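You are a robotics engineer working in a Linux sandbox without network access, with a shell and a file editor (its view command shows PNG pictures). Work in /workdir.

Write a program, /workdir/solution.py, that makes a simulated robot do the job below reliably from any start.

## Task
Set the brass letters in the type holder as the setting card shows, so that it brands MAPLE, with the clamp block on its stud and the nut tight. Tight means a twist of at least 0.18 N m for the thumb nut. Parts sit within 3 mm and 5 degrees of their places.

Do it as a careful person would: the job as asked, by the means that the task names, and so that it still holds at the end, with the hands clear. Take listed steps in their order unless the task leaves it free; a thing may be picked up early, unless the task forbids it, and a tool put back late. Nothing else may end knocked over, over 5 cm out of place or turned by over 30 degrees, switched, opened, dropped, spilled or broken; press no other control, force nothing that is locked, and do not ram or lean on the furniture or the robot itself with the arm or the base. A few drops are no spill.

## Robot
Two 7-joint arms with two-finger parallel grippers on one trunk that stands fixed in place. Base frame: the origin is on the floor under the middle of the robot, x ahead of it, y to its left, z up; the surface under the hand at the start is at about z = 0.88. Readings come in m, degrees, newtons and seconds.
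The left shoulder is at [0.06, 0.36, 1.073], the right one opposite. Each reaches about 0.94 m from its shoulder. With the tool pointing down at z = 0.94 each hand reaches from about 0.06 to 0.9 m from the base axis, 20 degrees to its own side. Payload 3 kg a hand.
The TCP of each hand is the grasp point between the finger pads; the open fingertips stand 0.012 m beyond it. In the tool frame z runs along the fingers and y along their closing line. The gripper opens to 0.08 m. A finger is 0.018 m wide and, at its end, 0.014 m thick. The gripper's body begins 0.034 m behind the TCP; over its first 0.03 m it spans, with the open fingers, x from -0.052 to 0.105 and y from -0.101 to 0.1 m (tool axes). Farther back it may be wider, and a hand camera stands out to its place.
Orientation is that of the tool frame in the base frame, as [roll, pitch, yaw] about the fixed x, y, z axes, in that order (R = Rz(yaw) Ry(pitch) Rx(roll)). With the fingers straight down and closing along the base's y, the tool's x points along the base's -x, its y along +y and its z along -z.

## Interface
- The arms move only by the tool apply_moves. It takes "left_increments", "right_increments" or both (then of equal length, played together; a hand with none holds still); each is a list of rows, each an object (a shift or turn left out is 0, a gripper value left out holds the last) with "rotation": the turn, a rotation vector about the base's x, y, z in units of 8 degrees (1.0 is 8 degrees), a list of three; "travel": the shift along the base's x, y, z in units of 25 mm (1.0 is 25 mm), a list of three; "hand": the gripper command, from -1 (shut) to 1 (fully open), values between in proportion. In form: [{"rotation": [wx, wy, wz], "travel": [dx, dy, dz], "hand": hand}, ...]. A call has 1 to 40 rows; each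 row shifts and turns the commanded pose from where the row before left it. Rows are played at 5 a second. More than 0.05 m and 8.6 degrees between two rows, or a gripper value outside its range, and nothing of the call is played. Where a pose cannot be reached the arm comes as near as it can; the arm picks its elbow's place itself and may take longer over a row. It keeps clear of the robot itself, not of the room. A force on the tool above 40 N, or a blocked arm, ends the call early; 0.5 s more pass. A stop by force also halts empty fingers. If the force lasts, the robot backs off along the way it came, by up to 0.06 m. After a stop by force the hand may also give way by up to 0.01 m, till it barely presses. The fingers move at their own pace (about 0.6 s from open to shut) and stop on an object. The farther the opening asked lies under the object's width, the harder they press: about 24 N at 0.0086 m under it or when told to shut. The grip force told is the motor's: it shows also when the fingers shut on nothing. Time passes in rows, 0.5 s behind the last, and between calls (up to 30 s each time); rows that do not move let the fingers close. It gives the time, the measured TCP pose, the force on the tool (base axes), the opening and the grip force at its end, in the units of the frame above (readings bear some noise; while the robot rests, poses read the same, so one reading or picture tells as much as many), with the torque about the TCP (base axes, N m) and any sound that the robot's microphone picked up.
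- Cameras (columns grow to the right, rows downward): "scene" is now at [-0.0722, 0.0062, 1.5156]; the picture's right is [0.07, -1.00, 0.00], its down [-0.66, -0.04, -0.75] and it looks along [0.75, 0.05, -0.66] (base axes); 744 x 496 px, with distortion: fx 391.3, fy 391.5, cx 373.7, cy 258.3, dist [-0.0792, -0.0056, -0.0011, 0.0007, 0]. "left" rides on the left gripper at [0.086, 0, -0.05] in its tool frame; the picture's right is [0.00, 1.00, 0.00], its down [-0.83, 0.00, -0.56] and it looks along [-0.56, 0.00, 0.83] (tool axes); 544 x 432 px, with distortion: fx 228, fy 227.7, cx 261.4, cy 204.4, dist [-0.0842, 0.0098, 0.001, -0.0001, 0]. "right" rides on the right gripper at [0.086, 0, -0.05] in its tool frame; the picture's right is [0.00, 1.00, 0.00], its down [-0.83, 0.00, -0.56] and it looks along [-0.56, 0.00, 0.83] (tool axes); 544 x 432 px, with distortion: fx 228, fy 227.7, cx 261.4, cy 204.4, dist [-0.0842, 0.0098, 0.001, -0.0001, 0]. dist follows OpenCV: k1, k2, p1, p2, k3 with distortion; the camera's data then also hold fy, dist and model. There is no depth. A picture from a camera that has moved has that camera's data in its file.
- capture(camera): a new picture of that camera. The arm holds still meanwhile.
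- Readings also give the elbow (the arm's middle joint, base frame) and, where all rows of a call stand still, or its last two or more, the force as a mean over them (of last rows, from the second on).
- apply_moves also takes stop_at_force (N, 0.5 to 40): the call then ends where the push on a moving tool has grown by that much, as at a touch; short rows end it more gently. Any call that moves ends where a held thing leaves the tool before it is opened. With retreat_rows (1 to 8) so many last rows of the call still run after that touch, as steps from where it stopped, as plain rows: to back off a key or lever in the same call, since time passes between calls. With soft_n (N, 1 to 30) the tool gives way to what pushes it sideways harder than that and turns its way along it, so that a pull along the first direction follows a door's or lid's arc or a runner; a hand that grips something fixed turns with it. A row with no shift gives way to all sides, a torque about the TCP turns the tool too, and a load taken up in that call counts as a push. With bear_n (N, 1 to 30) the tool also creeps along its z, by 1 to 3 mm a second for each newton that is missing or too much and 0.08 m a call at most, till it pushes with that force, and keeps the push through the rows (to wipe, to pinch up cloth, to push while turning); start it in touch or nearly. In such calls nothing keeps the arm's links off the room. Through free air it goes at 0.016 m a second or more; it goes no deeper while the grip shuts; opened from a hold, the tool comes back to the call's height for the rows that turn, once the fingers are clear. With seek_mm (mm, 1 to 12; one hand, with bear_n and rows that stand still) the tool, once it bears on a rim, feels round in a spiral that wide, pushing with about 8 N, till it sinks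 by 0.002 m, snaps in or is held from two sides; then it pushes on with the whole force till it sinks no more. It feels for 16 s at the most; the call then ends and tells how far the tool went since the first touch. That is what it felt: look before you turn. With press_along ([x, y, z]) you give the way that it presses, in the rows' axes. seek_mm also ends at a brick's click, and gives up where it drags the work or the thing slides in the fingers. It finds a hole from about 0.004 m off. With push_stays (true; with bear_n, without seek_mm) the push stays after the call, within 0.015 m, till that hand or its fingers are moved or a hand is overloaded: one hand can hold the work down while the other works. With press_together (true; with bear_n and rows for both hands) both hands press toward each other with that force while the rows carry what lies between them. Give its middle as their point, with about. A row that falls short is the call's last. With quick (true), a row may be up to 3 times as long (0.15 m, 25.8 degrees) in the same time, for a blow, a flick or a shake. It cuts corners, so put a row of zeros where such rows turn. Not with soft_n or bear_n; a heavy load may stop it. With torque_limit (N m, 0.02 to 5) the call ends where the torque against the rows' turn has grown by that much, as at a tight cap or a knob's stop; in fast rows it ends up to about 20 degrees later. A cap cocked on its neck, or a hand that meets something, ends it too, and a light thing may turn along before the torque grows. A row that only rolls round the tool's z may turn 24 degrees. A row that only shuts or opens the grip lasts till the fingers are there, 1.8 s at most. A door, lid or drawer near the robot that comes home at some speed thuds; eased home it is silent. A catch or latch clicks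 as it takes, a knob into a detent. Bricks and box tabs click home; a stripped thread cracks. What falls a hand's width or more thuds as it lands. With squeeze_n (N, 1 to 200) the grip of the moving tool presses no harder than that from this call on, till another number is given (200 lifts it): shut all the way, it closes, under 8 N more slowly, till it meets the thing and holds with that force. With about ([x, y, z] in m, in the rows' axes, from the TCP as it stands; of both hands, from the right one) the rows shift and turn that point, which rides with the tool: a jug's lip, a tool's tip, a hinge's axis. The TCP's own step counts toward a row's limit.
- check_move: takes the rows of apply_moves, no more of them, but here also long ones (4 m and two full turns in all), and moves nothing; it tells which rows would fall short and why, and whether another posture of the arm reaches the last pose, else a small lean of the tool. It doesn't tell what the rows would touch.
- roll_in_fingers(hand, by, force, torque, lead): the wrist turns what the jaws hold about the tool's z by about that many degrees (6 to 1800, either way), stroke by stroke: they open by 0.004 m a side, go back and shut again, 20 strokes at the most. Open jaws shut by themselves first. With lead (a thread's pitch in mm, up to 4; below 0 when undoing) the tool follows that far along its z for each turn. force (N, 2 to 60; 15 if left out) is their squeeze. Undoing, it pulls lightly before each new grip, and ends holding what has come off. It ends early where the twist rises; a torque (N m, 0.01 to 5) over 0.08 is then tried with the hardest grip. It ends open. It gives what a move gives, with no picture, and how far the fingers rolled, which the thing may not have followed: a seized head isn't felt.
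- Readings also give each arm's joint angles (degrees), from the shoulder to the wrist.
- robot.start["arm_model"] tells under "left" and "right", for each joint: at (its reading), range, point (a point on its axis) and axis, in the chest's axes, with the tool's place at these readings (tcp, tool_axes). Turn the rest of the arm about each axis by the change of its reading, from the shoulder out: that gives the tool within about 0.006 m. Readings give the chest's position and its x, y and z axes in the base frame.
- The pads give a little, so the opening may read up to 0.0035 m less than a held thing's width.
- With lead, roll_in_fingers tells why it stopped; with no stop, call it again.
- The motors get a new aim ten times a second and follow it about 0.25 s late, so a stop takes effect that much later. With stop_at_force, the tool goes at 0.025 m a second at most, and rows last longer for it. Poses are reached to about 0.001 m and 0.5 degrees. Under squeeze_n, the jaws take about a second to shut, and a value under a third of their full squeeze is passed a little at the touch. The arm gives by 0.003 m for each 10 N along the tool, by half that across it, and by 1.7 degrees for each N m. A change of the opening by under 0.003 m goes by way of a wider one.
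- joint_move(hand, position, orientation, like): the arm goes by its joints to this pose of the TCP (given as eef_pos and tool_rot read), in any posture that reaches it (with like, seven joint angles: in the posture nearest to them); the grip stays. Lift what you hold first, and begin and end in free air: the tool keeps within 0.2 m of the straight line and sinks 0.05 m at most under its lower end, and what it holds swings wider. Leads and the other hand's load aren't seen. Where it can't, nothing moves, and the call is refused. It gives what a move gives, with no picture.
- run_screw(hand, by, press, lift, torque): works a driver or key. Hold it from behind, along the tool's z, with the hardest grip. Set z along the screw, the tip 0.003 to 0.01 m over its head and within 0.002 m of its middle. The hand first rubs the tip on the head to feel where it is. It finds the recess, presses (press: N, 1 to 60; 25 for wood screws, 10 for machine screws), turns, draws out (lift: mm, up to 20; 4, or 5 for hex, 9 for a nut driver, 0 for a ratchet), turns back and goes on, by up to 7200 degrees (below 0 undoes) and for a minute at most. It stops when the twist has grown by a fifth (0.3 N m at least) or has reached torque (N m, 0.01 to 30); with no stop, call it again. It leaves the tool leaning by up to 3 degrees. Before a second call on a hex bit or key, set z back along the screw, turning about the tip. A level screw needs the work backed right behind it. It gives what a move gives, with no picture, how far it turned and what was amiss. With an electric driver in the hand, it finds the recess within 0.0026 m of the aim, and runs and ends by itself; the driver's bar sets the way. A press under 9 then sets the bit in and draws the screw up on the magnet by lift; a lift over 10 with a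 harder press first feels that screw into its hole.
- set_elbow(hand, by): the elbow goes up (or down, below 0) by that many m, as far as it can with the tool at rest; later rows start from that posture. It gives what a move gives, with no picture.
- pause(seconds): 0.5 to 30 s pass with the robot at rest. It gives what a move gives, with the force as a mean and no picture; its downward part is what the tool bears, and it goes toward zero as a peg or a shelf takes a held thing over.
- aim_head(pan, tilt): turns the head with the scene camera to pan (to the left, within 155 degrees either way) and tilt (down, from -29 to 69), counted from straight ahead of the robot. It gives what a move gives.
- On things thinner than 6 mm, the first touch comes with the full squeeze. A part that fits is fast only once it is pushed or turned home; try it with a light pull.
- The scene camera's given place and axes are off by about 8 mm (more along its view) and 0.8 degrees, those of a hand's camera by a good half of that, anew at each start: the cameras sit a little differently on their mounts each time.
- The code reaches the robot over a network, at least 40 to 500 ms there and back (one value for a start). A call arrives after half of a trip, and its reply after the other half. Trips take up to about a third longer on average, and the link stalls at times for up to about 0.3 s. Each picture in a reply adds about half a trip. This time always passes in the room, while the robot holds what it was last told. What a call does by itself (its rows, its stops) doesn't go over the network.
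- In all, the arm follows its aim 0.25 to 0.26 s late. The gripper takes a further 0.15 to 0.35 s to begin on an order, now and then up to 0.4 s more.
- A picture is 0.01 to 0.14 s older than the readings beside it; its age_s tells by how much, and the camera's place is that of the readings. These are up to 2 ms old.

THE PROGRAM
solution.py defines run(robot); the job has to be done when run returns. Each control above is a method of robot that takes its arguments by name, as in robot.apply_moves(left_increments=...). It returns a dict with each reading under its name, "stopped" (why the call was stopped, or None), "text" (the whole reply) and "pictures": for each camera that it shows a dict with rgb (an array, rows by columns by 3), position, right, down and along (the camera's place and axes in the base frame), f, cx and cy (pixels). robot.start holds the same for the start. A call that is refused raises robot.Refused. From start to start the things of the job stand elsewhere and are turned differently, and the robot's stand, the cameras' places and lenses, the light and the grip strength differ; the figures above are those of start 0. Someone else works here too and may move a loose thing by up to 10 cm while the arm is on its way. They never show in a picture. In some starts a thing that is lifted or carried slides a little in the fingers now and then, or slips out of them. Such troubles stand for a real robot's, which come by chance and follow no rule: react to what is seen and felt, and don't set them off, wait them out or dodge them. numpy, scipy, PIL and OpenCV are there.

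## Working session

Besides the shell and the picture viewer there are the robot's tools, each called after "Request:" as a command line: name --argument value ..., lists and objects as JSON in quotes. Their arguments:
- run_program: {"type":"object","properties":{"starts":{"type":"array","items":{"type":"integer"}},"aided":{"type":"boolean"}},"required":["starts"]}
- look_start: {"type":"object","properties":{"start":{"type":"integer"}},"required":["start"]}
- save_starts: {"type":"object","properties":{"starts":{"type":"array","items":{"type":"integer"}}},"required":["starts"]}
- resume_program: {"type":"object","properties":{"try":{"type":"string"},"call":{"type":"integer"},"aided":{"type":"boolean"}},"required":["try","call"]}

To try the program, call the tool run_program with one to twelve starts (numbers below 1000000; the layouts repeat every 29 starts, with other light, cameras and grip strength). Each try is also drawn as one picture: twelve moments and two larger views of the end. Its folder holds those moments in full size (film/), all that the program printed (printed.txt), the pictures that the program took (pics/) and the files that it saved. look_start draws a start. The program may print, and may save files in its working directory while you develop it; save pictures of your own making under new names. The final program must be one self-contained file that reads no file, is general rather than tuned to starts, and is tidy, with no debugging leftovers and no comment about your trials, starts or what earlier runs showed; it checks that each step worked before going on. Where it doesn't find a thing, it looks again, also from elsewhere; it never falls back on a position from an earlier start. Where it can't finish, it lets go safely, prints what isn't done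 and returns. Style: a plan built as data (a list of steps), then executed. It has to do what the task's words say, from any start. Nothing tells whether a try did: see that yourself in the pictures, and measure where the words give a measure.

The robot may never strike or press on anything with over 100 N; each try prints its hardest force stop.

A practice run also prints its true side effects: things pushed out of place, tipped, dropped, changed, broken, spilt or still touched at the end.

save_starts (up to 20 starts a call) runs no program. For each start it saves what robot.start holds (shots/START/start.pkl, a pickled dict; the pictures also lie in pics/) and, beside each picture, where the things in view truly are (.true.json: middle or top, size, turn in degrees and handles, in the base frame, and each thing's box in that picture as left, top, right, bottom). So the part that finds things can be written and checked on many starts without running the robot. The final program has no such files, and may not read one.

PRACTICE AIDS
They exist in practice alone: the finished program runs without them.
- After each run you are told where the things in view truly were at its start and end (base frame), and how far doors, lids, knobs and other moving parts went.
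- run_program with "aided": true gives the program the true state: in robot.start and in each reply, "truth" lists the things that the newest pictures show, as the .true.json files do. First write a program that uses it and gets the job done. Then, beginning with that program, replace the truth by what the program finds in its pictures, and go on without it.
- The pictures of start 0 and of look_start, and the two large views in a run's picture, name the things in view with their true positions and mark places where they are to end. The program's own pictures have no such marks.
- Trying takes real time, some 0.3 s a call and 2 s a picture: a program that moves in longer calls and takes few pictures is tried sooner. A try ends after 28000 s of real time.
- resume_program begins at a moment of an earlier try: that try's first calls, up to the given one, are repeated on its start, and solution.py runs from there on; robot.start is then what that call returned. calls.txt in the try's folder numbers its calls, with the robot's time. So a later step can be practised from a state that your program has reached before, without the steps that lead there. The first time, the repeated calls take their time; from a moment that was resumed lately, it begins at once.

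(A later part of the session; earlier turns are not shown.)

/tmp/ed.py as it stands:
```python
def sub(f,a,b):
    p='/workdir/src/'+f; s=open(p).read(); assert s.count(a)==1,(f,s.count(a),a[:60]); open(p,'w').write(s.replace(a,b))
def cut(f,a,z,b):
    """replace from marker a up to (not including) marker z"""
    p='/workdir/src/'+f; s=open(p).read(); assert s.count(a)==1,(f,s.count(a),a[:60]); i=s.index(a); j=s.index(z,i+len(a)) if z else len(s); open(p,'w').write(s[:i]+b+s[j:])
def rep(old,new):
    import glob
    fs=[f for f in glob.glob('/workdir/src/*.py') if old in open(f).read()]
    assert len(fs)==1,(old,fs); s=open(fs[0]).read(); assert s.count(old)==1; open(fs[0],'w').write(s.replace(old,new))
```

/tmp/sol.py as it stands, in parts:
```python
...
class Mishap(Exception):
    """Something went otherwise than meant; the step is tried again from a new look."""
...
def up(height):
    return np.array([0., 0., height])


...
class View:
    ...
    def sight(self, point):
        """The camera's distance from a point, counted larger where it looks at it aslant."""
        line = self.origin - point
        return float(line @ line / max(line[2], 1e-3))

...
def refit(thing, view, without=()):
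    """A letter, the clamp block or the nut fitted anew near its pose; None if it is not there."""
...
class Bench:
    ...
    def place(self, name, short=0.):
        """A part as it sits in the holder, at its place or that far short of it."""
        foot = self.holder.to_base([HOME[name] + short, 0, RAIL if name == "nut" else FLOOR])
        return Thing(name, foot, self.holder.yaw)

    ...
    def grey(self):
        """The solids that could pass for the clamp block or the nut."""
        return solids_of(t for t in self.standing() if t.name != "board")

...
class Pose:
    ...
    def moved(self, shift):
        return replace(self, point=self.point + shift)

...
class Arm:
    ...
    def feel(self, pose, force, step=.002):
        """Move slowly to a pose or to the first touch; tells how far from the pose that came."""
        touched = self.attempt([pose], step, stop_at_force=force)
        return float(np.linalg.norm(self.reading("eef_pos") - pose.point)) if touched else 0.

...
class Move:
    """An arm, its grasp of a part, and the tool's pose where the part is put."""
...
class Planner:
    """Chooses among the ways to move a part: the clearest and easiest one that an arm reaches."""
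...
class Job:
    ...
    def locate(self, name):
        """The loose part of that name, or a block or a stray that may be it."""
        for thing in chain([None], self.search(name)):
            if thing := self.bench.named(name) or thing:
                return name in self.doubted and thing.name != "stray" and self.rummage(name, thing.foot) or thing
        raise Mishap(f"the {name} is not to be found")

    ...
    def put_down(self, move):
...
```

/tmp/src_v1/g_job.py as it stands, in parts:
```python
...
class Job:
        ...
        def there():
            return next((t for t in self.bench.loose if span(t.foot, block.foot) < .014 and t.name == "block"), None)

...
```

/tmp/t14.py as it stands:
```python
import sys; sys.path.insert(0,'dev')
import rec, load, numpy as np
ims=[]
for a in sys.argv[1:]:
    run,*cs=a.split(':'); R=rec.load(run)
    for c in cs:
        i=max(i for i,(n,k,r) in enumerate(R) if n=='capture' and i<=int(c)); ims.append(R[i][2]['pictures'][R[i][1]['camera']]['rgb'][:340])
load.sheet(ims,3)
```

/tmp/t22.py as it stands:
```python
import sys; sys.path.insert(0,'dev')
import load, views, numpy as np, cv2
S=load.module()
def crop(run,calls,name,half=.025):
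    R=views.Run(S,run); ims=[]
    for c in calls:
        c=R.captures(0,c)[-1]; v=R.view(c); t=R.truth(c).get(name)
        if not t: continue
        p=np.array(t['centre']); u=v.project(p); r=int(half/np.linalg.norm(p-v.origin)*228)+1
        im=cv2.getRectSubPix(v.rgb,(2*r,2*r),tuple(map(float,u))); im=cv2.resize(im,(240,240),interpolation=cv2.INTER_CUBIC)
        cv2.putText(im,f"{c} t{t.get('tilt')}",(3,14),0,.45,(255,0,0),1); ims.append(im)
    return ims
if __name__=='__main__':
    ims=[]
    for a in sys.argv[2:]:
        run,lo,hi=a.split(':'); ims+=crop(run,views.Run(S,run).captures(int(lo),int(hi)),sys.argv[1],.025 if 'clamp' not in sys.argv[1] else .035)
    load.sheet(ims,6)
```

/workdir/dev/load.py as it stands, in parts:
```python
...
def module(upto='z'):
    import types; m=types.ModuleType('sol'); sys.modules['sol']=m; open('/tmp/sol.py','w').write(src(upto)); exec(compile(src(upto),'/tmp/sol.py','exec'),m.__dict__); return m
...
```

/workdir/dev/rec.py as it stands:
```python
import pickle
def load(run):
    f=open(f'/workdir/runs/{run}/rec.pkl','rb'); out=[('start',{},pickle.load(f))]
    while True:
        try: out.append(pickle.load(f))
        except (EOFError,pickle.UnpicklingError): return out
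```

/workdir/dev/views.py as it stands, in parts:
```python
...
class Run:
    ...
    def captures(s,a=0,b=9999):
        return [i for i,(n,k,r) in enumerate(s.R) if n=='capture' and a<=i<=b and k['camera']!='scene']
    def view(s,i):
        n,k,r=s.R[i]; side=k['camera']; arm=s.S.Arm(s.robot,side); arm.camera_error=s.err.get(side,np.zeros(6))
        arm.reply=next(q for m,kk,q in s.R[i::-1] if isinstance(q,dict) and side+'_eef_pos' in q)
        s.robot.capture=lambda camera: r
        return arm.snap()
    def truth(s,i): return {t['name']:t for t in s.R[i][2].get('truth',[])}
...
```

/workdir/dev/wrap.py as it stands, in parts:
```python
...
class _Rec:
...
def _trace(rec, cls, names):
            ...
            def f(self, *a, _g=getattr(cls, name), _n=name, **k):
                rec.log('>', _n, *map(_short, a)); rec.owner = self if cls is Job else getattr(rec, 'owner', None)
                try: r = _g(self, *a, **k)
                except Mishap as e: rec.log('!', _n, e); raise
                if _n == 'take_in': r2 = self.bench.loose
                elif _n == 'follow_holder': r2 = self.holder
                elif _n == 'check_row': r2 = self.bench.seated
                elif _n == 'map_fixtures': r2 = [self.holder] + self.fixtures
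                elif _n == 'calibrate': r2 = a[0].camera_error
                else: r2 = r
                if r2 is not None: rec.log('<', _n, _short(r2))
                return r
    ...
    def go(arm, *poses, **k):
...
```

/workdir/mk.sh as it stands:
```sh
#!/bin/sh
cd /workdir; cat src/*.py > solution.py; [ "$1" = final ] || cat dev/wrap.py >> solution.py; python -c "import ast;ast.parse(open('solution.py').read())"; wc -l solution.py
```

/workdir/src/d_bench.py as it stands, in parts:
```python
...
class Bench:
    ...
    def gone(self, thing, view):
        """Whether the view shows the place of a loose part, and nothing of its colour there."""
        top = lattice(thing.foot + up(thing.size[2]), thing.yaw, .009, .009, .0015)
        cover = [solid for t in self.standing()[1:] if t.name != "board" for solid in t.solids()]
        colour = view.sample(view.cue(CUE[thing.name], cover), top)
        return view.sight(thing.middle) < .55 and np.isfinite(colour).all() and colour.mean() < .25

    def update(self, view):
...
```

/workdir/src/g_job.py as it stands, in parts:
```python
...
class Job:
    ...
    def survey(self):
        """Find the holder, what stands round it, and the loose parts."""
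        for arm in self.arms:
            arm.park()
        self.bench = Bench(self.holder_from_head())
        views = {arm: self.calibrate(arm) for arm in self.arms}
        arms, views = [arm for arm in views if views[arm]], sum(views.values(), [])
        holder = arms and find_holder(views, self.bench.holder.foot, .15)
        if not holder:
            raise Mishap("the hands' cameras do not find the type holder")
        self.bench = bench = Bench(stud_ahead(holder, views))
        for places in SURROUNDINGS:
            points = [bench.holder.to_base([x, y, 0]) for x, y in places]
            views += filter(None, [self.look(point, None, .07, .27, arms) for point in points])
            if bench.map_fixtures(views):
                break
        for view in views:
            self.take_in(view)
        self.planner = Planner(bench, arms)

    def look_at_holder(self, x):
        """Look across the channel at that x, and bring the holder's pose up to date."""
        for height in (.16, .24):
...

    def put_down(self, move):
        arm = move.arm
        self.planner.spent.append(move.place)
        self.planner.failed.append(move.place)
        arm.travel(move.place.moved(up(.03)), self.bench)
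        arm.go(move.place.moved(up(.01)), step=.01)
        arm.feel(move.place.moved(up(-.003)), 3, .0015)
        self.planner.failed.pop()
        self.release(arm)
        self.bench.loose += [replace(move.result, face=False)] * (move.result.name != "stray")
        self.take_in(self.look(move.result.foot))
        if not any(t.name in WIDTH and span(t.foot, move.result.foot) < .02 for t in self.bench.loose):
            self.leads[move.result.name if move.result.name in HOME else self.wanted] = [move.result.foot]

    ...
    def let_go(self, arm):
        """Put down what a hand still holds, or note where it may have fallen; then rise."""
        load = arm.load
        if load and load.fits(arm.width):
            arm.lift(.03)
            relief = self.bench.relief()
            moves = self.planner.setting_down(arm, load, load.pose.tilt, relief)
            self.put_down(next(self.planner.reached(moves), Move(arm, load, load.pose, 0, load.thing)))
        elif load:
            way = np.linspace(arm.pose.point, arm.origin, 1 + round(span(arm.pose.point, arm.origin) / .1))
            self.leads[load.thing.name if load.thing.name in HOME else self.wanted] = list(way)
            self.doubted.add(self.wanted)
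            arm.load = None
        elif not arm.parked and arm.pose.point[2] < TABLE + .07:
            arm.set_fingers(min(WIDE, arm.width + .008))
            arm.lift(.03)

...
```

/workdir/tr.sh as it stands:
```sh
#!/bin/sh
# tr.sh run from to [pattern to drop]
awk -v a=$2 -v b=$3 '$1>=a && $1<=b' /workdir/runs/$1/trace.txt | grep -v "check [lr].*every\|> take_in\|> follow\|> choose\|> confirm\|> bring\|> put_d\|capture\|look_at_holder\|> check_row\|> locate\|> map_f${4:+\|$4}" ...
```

```bash
cd /workdir; python - <<'E'
import sys; sys.path.insert(0,'/tmp')
from ed import *
rep('''        """Whether the view shows the place of a loose part, and nothing of its colour there."""''',
    '''        """Whether the view shows the place of a loose part, and neither its colour nor its hole there."""''')
rep('''        return view.sight(thing.middle) < .55 and np.isfinite(colour).all() and colour.mean() < .25
''','''        empty = view.sight(thing.middle) < .55 and np.isfinite(colour).all() and colour.mean() < .25
        return empty and not (thing.name in ("clamp", "nut") and refit(thing, view, self.grey()))
''')
rep('''        self.planner = Planner(bench, arms)
''','''        self.planner = Planner(bench, arms)
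        for name in ("clamp", "nut"):           # unnoticed, they could pass for bare bench top
            self.locate(name)
''')
rep('''    def put_down(self, move):
''','''    def put_down(self, move, anyhow=False):
''')
rep('''        arm.go(move.place.moved(up(.01)), step=.01)
        arm.feel(move.place.moved(up(-.003)), 3, .0015)
''','''        arm.go(move.place.moved(up(.018)), step=.01)
        if arm.feel(move.place.moved(up(-.003)), 3, .0015) > .0115 and not anyhow:
            raise Mishap(f"something lies where the {arm.load.thing.name} was to be put down")
''')
rep('''Move(arm, load, load.pose, 0, load.thing)))''','''Move(arm, load, load.pose, 0, load.thing)), anyhow=True)''')
E
sed -i "s/rec.log('>', _n, \*map(_short, a))/rec.log('>', _n, *map(_short, a))/" dev/wrap.py; ./mk.sh; awk 'length>120' src/*.py
n=$(grep "> recover" runs/036_start410/trace.txt | tail -1 | awk '{print $1}'); ./tr.sh 036_start410 $((n-13)) $((n)) take_in | cut -c1-130; m=$(grep "> recover" runs/036_start415/trace.txt | head -1 | awk '{print $1}'); ./tr.sh 036_start415 $((m-7)) $((m)) take_in | cut -c1-190; python /tmp/t14.py 036_start410:$n 036_start415:$m 036_start414:371
```

```text
2081 solution.py
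351 789 HELD A [ .3 0. -.1] tilt 0
351 789 < follow_holder holder[.6551,.0205,.88] -90.1 s0.65/.20
352 792 apply l 5 [.6552,.032,.9454] [179.9,.1,89.7] F [.9,.0,-.6] M .0 w .0216 27.0 
353 793 apply l 3 [.6551,.0307,.9449] [179.9,.1,89.7] F [.0,.0,-.5] M .01 w .0216 26.4 
353 793 < bring_over P[.6551,.0309,.9275] -90 0
354 796 apply l 12 {'f': 4} [.6549,.0307,.9277] [179.9,.1,89.7] F [.7,-.8,1.1] M -.03 w .0216 26.8 
355 798 apply l 3 [.6548,.0309,.9277] [179.9,.0,89.7] F [1.2,-.2,.0] M -.04 w .0216 26.9 
356 801 apply l 18 {'f': 3.5} [.6551,.0351,.9274] [179.9,.1,89.7] F [-.3,-.8,.2] M .01 w .0216 26.9 STOP11 force
357 803 apply l 11 {'f': 5} [.6551,.035,.9274] [179.9,.0,89.7] F [-.5,.4,1.1] M .01 w .0216 26.5 STOP5 force
358 805 apply l 11 {'f': 7} [.6548,.0352,.9274] [179.9,.1,89.7] F [.9,-1.6,1.4] M -.01 w .0216 26.9 STOP6 force
359 807 apply l 3 {'squeeze_n': 40} [.6546,.0353,.9264] [179.9,.1,89.7] F [-.1,.6,.3] M .01 w .0336 .0 
360 809 apply l 6 [.6541,.0358,.956] [-179.6,.1,89.7] F [-.3,-.1,.2] M .0 w .0336 .0 
362 811 apply l 3 [.6549,.0347,.9593] [-179.6,.1,89.7] F [.0,-1.0,-.2] M .01 w .0336 .0 
363 815 apply l 16 [.7122,.0518,.9902] [-179.8,-.4,179.9] F [-.3,-.6,-.4] M .03 w .0336 .0 
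364 815 < follow_holder holder[.6553,.0203,.88] -90.1 s0.74/.16
364 815 > recover
 57 143 apply r 7 [.6706,.0423,1.0803] [-180.0,-.1,128.8] F [.0,.0,-.2] M -.01 w .0803 .2 
 58 149 apply r 27 [.3001,-.5811,1.1695] [179.9,.1,179.9] F [.2,.3,-.7] M .01 w .0803 .1 
 59 149 < choose <left block[.665,.0513,.88] 14.3 s0.74/.17 [25. 21. 15.8] face=True P[.6717,.053,.8969] -166 -15 o0.033 -> P[.6152,-.1332,.9117] -200 57 c4.3 shift>
 61 156 apply l 29 [.6715,.0521,.9626] [180.0,15.1,14.0] F [.1,.3,.0] M .0 w .0333 .1 
 62 156 < confirm block[.665,.0513,.88] 14.3 s0.74/.17 [25. 21. 15.8] face=True
 63 158 apply l 4 [.6717,.0528,.9145] [180.0,15.1,14.0] F [-.3,.1,-.4] M .02 w .0333 .0 
 64 160 apply l 8 {'f': 4} [.672,.0527,.9081] [179.9,15.0,14.0] F [.8,.2,-.1] M .06 w .0333 .1 STOP4 force
 64 160 > recover
```

View /workdir/v/a.png

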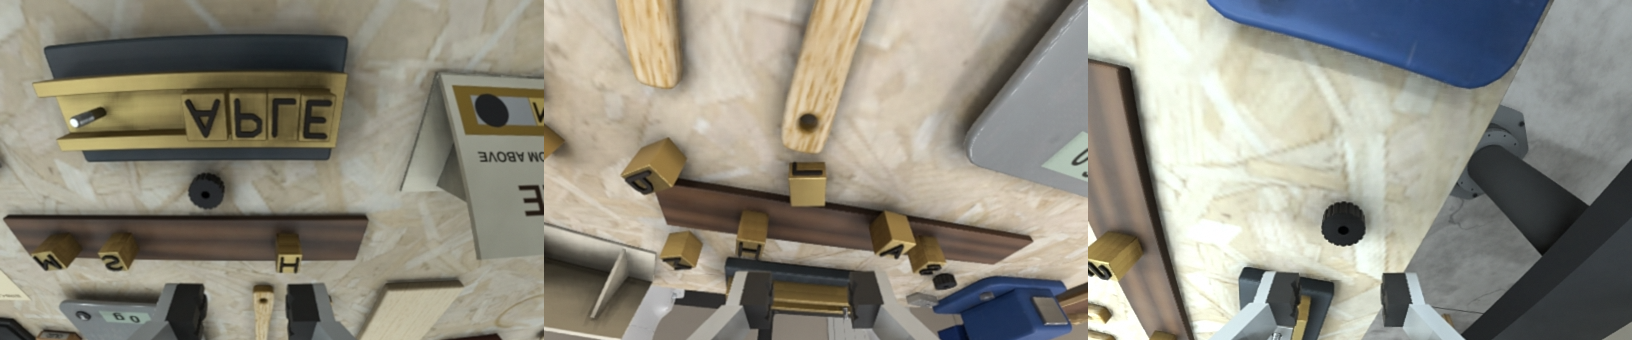

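Request:
run_program --starts '[414,322,416,417,418,419]' --aided true

```text
start 414: the program ran to its end; ended at 945 s after 445 calls; force stops 0; side effects: none; picture: runs/037_start414/film.png
truly, at the start (base frame, m): letter e type middle [0.765, 0.129, 0.901], turned -109.0 degrees; letter l type middle [0.814, -0.115, 0.893], turned -118.0 degrees; letter p type middle [0.725, 0.069, 0.893], turned -102.0 degrees; letter a type middle [0.787, -0.022, 0.901], turned -157.0 degrees; letter m type middle [0.719, -0.012, 0.893], turned -110.0 degrees; clamp block middle [0.705, -0.111, 0.886], turned -156.0 degrees; thumb nut middle [0.628, -0.129, 0.887], turned -6.0 degrees; setting card middle [0.663, 0.236, 0.922], turned -93.0 degrees; vice jaw middle [0.59, -0.3, 0.95], slid to 0.0 (shut 0.0, open 0.08); vice screw bar middle [0.515, -0.3, 0.926], turned to 0.0 degrees (shut 0.0, open 200.0); type holder middle [0.655, 0.02, 0.903], turned -90.0 degrees; letter h type middle [0.776, 0.072, 0.901], turned -93.0 degrees; type board middle [0.774, -0.024, 0.884], turned -91.0 degrees; bare ash butter board middle [0.915, 0.245, 0.886], turned 0.0 degrees; letter s type middle [0.773, -0.072, 0.901], turned -89.0 degrees; abrasives drawer middle [0.766, 0.273, 0.723], slid to 0.0 (shut 0.0, open 0.33)
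truly, at the end (base frame, m): letter e type middle [0.655, 0.083, 0.915], turned -91.0 degrees; letter l type middle [0.655, 0.068, 0.915], turned -91.0 degrees; letter p type middle [0.654, 0.052, 0.915], turned -91.0 degrees; letter a type middle [0.654, 0.033, 0.915], turned -91.0 degrees; letter m type middle [0.654, 0.012, 0.915], turned -91.0 degrees; clamp block middle [0.654, -0.024, 0.908], turned -91.0 degrees; thumb nut middle [0.653, -0.034, 0.921], turned -12.0 degrees; vice screw bar middle [0.515, -0.3, 0.926], turned to 0.0 degrees (shut 0.0, open 200.0)
truly, parts that move: vice jaw slides from 0 (shut) to 80 (open) mm: 0 at the start, 0 to 0 on the way, 0 at the end; vice screw bar turns from 0 (shut) to 200 (open) degrees: 0 at the start, 0 to 0 on the way, 0 at the end; abrasives drawer slides from 0 (shut) to 330 (open) mm: 0 at the start, 0 to 0 on the way, 0 at the end; bench scale tare button slides from 0 (shut) to 2 (open) mm: -0 at the start, -0 to -0 on the way, -0 at the end; wax drawer slides from 0 (shut) to 330 (open) mm: 0 at the start, 0 to 0 on the way, 0 at the end; dial turns from 0 (shut) to 355 (open) degrees: 0 at the start, 0 to 0 on the way, 0 at the end
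Done.
nut yaw 28 169 86 !82 !82 81 80 80 79
last seen E[1,0,0] L[1,0,0] P[1,-1,0] A[2,0,0] M[1,0,0] clamp[0,1,0] nut[1,0,0]
calls 445 clock 945 cpu 98

start 322: the program ran to its end; ended at 929 s after 484 calls; force stops 0; side effects: none; picture: runs/037_start322/film.png
truly, at the start (base frame, m): letter e type middle [0.67, 0.007, 0.893], turned 141.0 degrees; letter l type middle [0.768, -0.172, 0.893], turned 47.0 degrees; letter p type middle [0.601, 0.172, 0.893], turned -137.0 degrees; letter a type middle [0.736, 0.028, 0.901], turned -115.0 degrees; letter m type middle [0.669, 0.136, 0.893], turned 57.0 degrees; clamp block middle [0.558, -0.156, 0.886], turned 96.0 degrees; thumb nut middle [0.642, -0.097, 0.887], turned -1.0 degrees; vice jaw middle [0.54, -0.3, 0.95], slid to 0.0 (shut 0.0, open 0.08); setting card middle [0.698, 0.245, 0.922], turned -92.0 degrees; vice screw bar middle [0.465, -0.3, 0.926], turned to 0.0 degrees (shut 0.0, open 200.0); type holder middle [0.605, 0.02, 0.903], turned -90.0 degrees; letter h type middle [0.72, 0.081, 0.901], turned -92.0 degrees; letter s type middle [0.72, -0.063, 0.901], turned -88.0 degrees; type board middle [0.72, -0.015, 0.884], turned -90.0 degrees; bare ash butter board middle [0.865, 0.245, 0.886], turned 0.0 degrees; bench scale tare button middle [0.834, -0.155, 0.899], slid to -0.0 (shut 0.0, open 0.002)
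truly, at the end (base frame, m): letter e type middle [0.606, 0.085, 0.915], turned -91.0 degrees; letter l type middle [0.606, 0.07, 0.915], turned -91.0 degrees; letter p type middle [0.605, 0.054, 0.915], turned -91.0 degrees; letter a type middle [0.605, 0.035, 0.915], turned -91.0 degrees; letter m type middle [0.605, 0.014, 0.915], turned -91.0 degrees; clamp block middle [0.604, -0.022, 0.908], turned -91.0 degrees; thumb nut middle [0.604, -0.033, 0.921], turned 20.0 degrees; vice screw bar middle [0.465, -0.3, 0.926], turned to 0.0 degrees (shut 0.0, open 200.0); vice jaw middle [0.54, -0.3, 0.95], slid to 0.0 (shut 0.0, open 0.08)
truly, parts that move: vice jaw slides from 0 (shut) to 80 (open) mm: 0 at the start, 0 to 0 on the way, 0 at the end; vice screw bar turns from 0 (shut) to 200 (open) degrees: 0 at the start, 0 to 0 on the way, 0 at the end; bench scale tare button slides from 0 (shut) to 2 (open) mm: -0 at the start, -0 to -0 on the way, -0 at the end; wax drawer slides from 0 (shut) to 330 (open) mm: 0 at the start, 0 to 0 on the way, 0 at the end; abrasives drawer slides from 0 (shut) to 330 (open) mm: 0 at the start, 0 to 0 on the way, 0 at the end; dial turns from 0 (shut) to 355 (open) degrees: 0 at the start, 0 to 0 on the way, 0 at the end
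held 214 M [-0.2  0.1  2.9] tilt 1
Hitch: the nut is not where it was.
Done.
nut yaw 27 184 !120 !117 113 112 112 111
last seen E[0,0,0] L[0,0,0] P[0,-1,0] A[1,0,0] M[0,0,0] clamp[-1,0,0] nut[1,0,0]
calls 484 clock 929 cpu 104

start 416: the program ran to its end; ended at 913 s after 444 calls; force stops 0; side effects: none; picture: runs/037_start416/film.png
truly, at the start (base frame, m): letter e type middle [0.437, -0.06, 0.893], turned 141.0 degrees; letter l type middle [0.666, 0.092, 0.893], turned -110.0 degrees; letter p type middle [0.503, 0.304, 0.893], turned -80.0 degrees; letter a type middle [0.557, -0.078, 0.893], turned -103.0 degrees; letter m type middle [0.55, -0.026, 0.893], turned -179.0 degrees; clamp block middle [0.49, -0.056, 0.886], turned -74.0 degrees; thumb nut middle [0.466, 0.003, 0.887], turned -26.0 degrees; setting card middle [0.604, 0.366, 0.922], turned -72.0 degrees; vice jaw middle [0.44, -0.2, 0.95], slid to 0.0 (shut 0.0, open 0.08); letter h type middle [0.62, 0.181, 0.901], turned -92.0 degrees; bare ash butter board middle [0.765, 0.345, 0.886], turned 0.0 degrees; bench scale tare button middle [0.734, -0.055, 0.899], slid to -0.0 (shut 0.0, open 0.002); pasteboard care card middle [0.705, -0.2, 0.88], turned -86.0 degrees; letter s type middle [0.62, 0.037, 0.901], turned -88.0 degrees; type holder middle [0.505, 0.12, 0.903], turned -90.0 degrees; vice screw bar middle [0.365, -0.2, 0.926], turned to 0.0 degrees (shut 0.0, open 200.0)
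truly, at the end (base frame, m): letter e type middle [0.506, 0.185, 0.915], turned -90.0 degrees; letter l type middle [0.506, 0.17, 0.915], turned -90.0 degrees; letter p type middle [0.506, 0.154, 0.915], turned -90.0 degrees; letter a type middle [0.506, 0.135, 0.915], turned -90.0 degrees; letter m type middle [0.506, 0.114, 0.915], turned -90.0 degrees; clamp block middle [0.507, 0.078, 0.908], turned -90.0 degrees; thumb nut middle [0.507, 0.068, 0.921], turned -1.0 degrees
truly, parts that move: vice jaw slides from 0 (shut) to 80 (open) mm: 0 at the start, 0 to 0 on the way, 0 at the end; bench scale tare button slides from 0 (shut) to 2 (open) mm: -0 at the start, -0 to -0 on the way, -0 at the end; vice screw bar turns from 0 (shut) to 200 (open) degrees: 0 at the start, 0 to 0 on the way, 0 at the end; wax drawer slides from 0 (shut) to 330 (open) mm: 0 at the start, 0 to 0 on the way, 0 at the end; abrasives drawer slides from 0 (shut) to 330 (open) mm: 0 at the start, 0 to 0 on the way, 0 at the end
Done.
nut yaw 27 173 !98 !91 90 90 89 89
last seen E[2,0,0] L[1,0,0] P[1,0,0] A[1,0,0] M[1,0,0] clamp[0,1,0] nut[0,1,0]
calls 444 clock 913 cpu 69

start 417: the program ran to its end; ended at 1473 s after 624 calls; force stops 0; side effects: none; picture: runs/037_start417/film.png
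truly, at the start (base frame, m): letter e type middle [0.674, -0.023, 0.893], turned -139.0 degrees; letter l type middle [0.772, -0.011, 0.887], turned 12.0 degrees; letter p type middle [0.631, -0.155, 0.893], turned -52.0 degrees; letter a type middle [0.573, -0.159, 0.893], turned 76.0 degrees; letter m type middle [0.766, 0.023, 0.893], turned -159.0 degrees; clamp block middle [0.6, -0.103, 0.886], turned -36.0 degrees; thumb nut middle [0.664, -0.1, 0.887], turned -167.0 degrees; vice jaw middle [0.54, -0.3, 0.95], slid to 0.0 (shut 0.0, open 0.08); setting card middle [0.626, 0.221, 0.922], turned -97.0 degrees; letter h type middle [0.72, 0.081, 0.901], turned -92.0 degrees; type holder middle [0.605, 0.02, 0.903], turned -90.0 degrees; vice screw bar middle [0.465, -0.3, 0.926], turned to 0.0 degrees (shut 0.0, open 200.0); type board middle [0.72, -0.015, 0.884], turned -90.0 degrees; letter s type middle [0.72, -0.063, 0.901], turned -88.0 degrees; pasteboard care card middle [0.805, -0.3, 0.88], turned -86.0 degrees; bare ash butter board middle [0.865, 0.245, 0.886], turned 0.0 degrees
truly, at the end (base frame, m): letter e type middle [0.605, 0.084, 0.915], turned -91.0 degrees; letter l type middle [0.605, 0.069, 0.915], turned -91.0 degrees; letter p type middle [0.604, 0.053, 0.915], turned -91.0 degrees; letter a type middle [0.604, 0.034, 0.915], turned -91.0 degrees; letter m type middle [0.604, 0.013, 0.915], turned -91.0 degrees; clamp block middle [0.603, -0.023, 0.908], turned -91.0 degrees; thumb nut middle [0.603, -0.034, 0.921], turned 149.0 degrees; vice screw bar middle [0.465, -0.3, 0.926], turned to 0.0 degrees (shut 0.0, open 200.0); vice jaw middle [0.54, -0.3, 0.95], slid to 0.0 (shut 0.0, open 0.08)
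truly, parts that move: vice jaw slides from 0 (shut) to 80 (open) mm: 0 at the start, 0 to 0 on the way, 0 at the end; vice screw bar turns from 0 (shut) to 200 (open) degrees: 0 at the start, 0 to 0 on the way, 0 at the end; bench scale tare button slides from 0 (shut) to 2 (open) mm: -0 at the start, -0 to -0 on the way, -0 at the end; wax drawer slides from 0 (shut) to 330 (open) mm: 0 at the start, 0 to 0 on the way, 0 at the end; abrasives drawer slides from 0 (shut) to 330 (open) mm: 0 at the start, 0 to 0 on the way, 0 at the end
Hitch: the M is not where it was.
Hitch: no hand can get at the block.
Done.
nut yaw 27 -34 !258 !250 !241 !240 !240 !240
last seen E[0,0,0] L[0,0,0] P[0,-1,0] A[1,0,0] M[0,0,0] clamp[-1,0,0] nut[1,0,0]
calls 624 clock 1473 cpu 183

start 418: the program ran to its end; ended at 878 s after 469 calls; force stops 0; side effects: none; picture: runs/037_start418/film.png
truly, at the start (base frame, m): letter e type middle [0.548, 0.137, 0.893], turned 96.0 degrees; letter l type middle [0.543, -0.168, 0.893], turned -121.0 degrees; letter p type middle [0.57, 0.082, 0.893], turned 138.0 degrees; letter a type middle [0.447, -0.106, 0.893], turned -111.0 degrees; letter m type middle [0.493, -0.093, 0.893], turned 12.0 degrees; clamp block middle [0.48, -0.158, 0.886], turned 149.0 degrees; thumb nut middle [0.437, -0.035, 0.887], turned -158.0 degrees; vice jaw middle [0.44, -0.3, 0.95], slid to 0.0 (shut 0.0, open 0.08); letter s type middle [0.62, -0.063, 0.901], turned -88.0 degrees; setting card middle [0.562, 0.261, 0.922], turned -58.0 degrees; bench scale tare button middle [0.734, -0.155, 0.899], slid to -0.0 (shut 0.0, open 0.002); type board middle [0.62, -0.015, 0.884], turned -90.0 degrees; vice screw bar middle [0.365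, -0.3, 0.926], turned to 0.0 degrees (shut 0.0, open 200.0); pasteboard care card middle [0.705, -0.3, 0.88], turned -86.0 degrees; type holder middle [0.505, 0.02, 0.903], turned -90.0 degrees; letter h type middle [0.62, 0.081, 0.901], turned -92.0 degrees
truly, at the end (base frame, m): letter e type middle [0.505, 0.085, 0.915], turned -90.0 degrees; letter l type middle [0.505, 0.069, 0.915], turned -90.0 degrees; letter p type middle [0.505, 0.053, 0.915], turned -90.0 degrees; letter a type middle [0.506, 0.035, 0.915], turned -90.0 degrees; letter m type middle [0.505, 0.013, 0.915], turned -90.0 degrees; clamp block middle [0.506, -0.023, 0.908], turned -90.0 degrees; thumb nut middle [0.506, -0.033, 0.921], turned 144.0 degrees; vice screw bar middle [0.365, -0.3, 0.926], turned to 0.0 degrees (shut 0.0, open 200.0); vice jaw middle [0.44, -0.3, 0.95], slid to 0.0 (shut 0.0, open 0.08)
truly, parts that move: vice jaw slides from 0 (shut) to 80 (open) mm: 0 at the start, 0 to 0 on the way, 0 at the end; bench scale tare button slides from 0 (shut) to 2 (open) mm: -0 at the start, -0 to -0 on the way, -0 at the end; vice screw bar turns from 0 (shut) to 200 (open) degrees: 0 at the start, 0 to 0 on the way, 0 at the end; abrasives drawer slides from 0 (shut) to 330 (open) mm: 0 at the start, 0 to 0 on the way, 0 at the end; wax drawer slides from 0 (shut) to 330 (open) mm: 0 at the start, 0 to 0 on the way, 0 at the end
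Done.
nut yaw 27 -46 !248 !245 !240 !238 !236 !234
last seen E[1,-1,0] L[1,-1,0] P[1,-1,0] A[0,0,0] M[1,-1,0] clamp[0,0,0] nut[1,0,0]
calls 469 clock 878 cpu 82

start 419: the program ran to its end; ended at 3537 s after 1539 calls; force stops 0; side effects: none; picture: runs/037_start419/film.png
truly, at the start (base frame, m): letter e type middle [0.718, -0.01, 0.901], turned -62.0 degrees; letter l type middle [0.702, -0.078, 0.901], turned -179.0 degrees; letter p type middle [0.656, -0.152, 0.893], turned -173.0 degrees; letter a type middle [0.683, -0.227, 0.893], turned -89.0 degrees; letter m type middle [0.67, -0.009, 0.893], turned -89.0 degrees; clamp block middle [0.554, -0.203, 0.886], turned 91.0 degrees; thumb nut middle [0.599, -0.156, 0.887], turned -79.0 degrees; vice jaw middle [0.539, -0.35, 0.95], slid to 0.0 (shut 0.0, open 0.08); vice screw bar middle [0.465, -0.35, 0.926], turned to 0.0 degrees (shut 0.0, open 200.0); setting card middle [0.628, 0.208, 0.922], turned -81.0 degrees; letter s type middle [0.72, -0.113, 0.901], turned -88.0 degrees; type holder middle [0.605, -0.03, 0.903], turned -90.0 degrees; letter h type middle [0.72, 0.031, 0.901], turned -92.0 degrees; type board middle [0.72, -0.065, 0.884], turned -90.0 degrees; bare ash butter board middle [0.865, 0.195, 0.886], turned 0.0 degrees; pasteboard care card middle [0.805, -0.35, 0.88], turned -86.0 degrees
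truly, at the end (base frame, m): letter e type middle [0.605, 0.034, 0.915], turned -90.0 degrees; letter l type middle [0.605, 0.019, 0.915], turned -90.0 degrees; letter p type middle [0.605, 0.003, 0.915], turned -90.0 degrees; letter a type middle [0.605, -0.016, 0.915], turned -90.0 degrees; letter m type middle [0.605, -0.037, 0.915], turned -90.0 degrees; clamp block middle [0.605, -0.074, 0.908], turned -90.0 degrees; thumb nut middle [0.695, -0.255, 0.893], turned 157.0 degrees; vice screw bar middle [0.465, -0.35, 0.926], turned to 0.0 degrees (shut 0.0, open 200.0); vice jaw middle [0.539, -0.35, 0.95], slid to 0.0 (shut 0.0, open 0.08)
truly, parts that move: vice jaw slides from 0 (shut) to 80 (open) mm: 0 at the start, 0 to 0 on the way, 0 at the end; vice screw bar turns from 0 (shut) to 200 (open) degrees: 0 at the start, 0 to 0 on the way, 0 at the end; bench scale tare button slides from 0 (shut) to 2 (open) mm: -0 at the start, -0 to -0 on the way, -0 at the end; wax drawer slides from 0 (shut) to 330 (open) mm: 0 at the start, 0 to 0 on the way, 0 at the end; abrasives drawer slides from 0 (shut) to 330 (open) mm: 0 at the start, 0 to 0 on the way, 0 at the end
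Hitch: the E has left the fingers.
Hitch: the nut has left the fingers.
Hitch: the nut is not to be found.
Hitch: the nut is not to be found.
Hitch: the nut is not to be found.
Hitch: the nut is not to be found.
Hitch: the nut is not to be found.
Hitch: the nut is not to be found.
Hitch: the nut is not to be found.
Hitch: the nut is not to be found.
Hitch: the nut is not to be found.
Hitch: the nut is not to be found.
Hitch: the nut is not to be found.
Not done: start the nut on the stud; tighten the nut; look the work over.
nut yaw 0
last seen E[1,0,0] L[0,0,0] P[0,0,0] A[0,0,0] M[0,0,0] clamp[0,0,0] nut[172,90,-39]
calls 1539 clock 3537 cpu 1201
```

```bash
cd /workdir; n=$(grep "> recover" runs/037_start419/trace.txt | sed -n 2p | awk '{print $1}'); echo $n; ./tr.sh 037_start419 $((n-9)) $((n)) take_in | cut -c1-170; grep "rummage" runs/037_start419/trace.txt | head -12 | cut -c1-120; grep "> recover" runs/037_start419/trace.txt | awk '{printf $1" "}'; python - <<E
import sys; sys.path.insert(0,'dev')
import load, views, numpy as np
S=load.module(); R=views.Run(S,'037_start419'); last=None
for c in R.captures($n-10,$n+260):
    t=R.truth(c).get('thumb nut')
    if t and t['centre']!=last: print(c,t['centre'],t.get('tilt'),t['yaw']); last=t['centre']
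E
python /tmp/t22.py "thumb nut" 037_start419:$n:$((n+95))
```

```text
284
275 464 apply r 19 [.5996,-.1554,.9406] [-180.0,.0,-69.3] F [.3,.1,-.1] M .0 w .0376 .0 
276 464 < confirm nut[.5992,-.1562,.88] -9.1 s0.43/.17
277 468 apply r 4 [.5987,-.1552,.9104] [-180.0,.0,-69.3] F [.0,.2,.4] M .01 w .0376 .1 
278 469 apply r 3 [.5995,-.1564,.9104] [180.0,.0,-69.4] F [-.3,.1,-.6] M -.01 w .0376 .0 
279 472 apply r 8 {'f': 4} [.5992,-.1574,.8947] [180.0,.0,-69.4] F [-.3,.0,-.1] M -.03 w .0376 .1 
280 473 apply r 3 {'squeeze_n': 40} [.5992,-.1574,.8946] [180.0,.0,-69.4] F [.4,.8,-.5] M .05 w .0245 41.8 
281 475 apply r 6 [.5991,-.1569,.9241] [180.0,.0,-69.4] F [.4,-.4,-.8] M -.02 w .0245 42.0 
283 476 apply r 3 [.5982,-.1569,.9346] [180.0,.0,-69.4] F [.3,-1.1,-1.8] M .0 w .0245 41.5 
284 479 apply r 8 [.6061,-.0843,.9708] [180.0,.0,-39.9] F [.3,.4,.5] M -.01 w .0002 32.8 STOP8 the held thing left the tool; the commanded pose is now the 
284 479 ! bring_over the nut has left the fingers
284 479 > recover
 60  124 > rummage E [0.7204, -0.0082, 0.888]
 72  141 < rummage E[0.7204, -0.0082, 0.888] -64.5 s0.92/0.21
294  490 > rummage nut [0.6061, -0.0843, 0.9708]
306  506 > rummage nut [0.5987, -0.1569, 0.9342]
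367  666 > rummage nut [0.6061, -0.0843, 0.9708] 0.5800
379  688 > rummage nut [0.5987, -0.1569, 0.9342] 0.5800
403  782 > rummage nut [0.6061, -0.0843, 0.9708]
415  801 > rummage nut [0.5987, -0.1569, 0.9342]
481  984 > rummage nut [0.6061, -0.0843, 0.9708] 0.5800
493 1008 > rummage nut [0.5987, -0.1569, 0.9342] 0.5800
517 1093 > rummage nut [0.6061, -0.0843, 0.9708]
529 1113 > rummage nut [0.5987, -0.1569, 0.9342]
52 284 393 507 621 735 849 963 1077 1191 1305 1419 1533 276 [0.599, -0.156, 0.887] 0 -79.0
287 [0.695, -0.255, 0.893] 90 157.0
```

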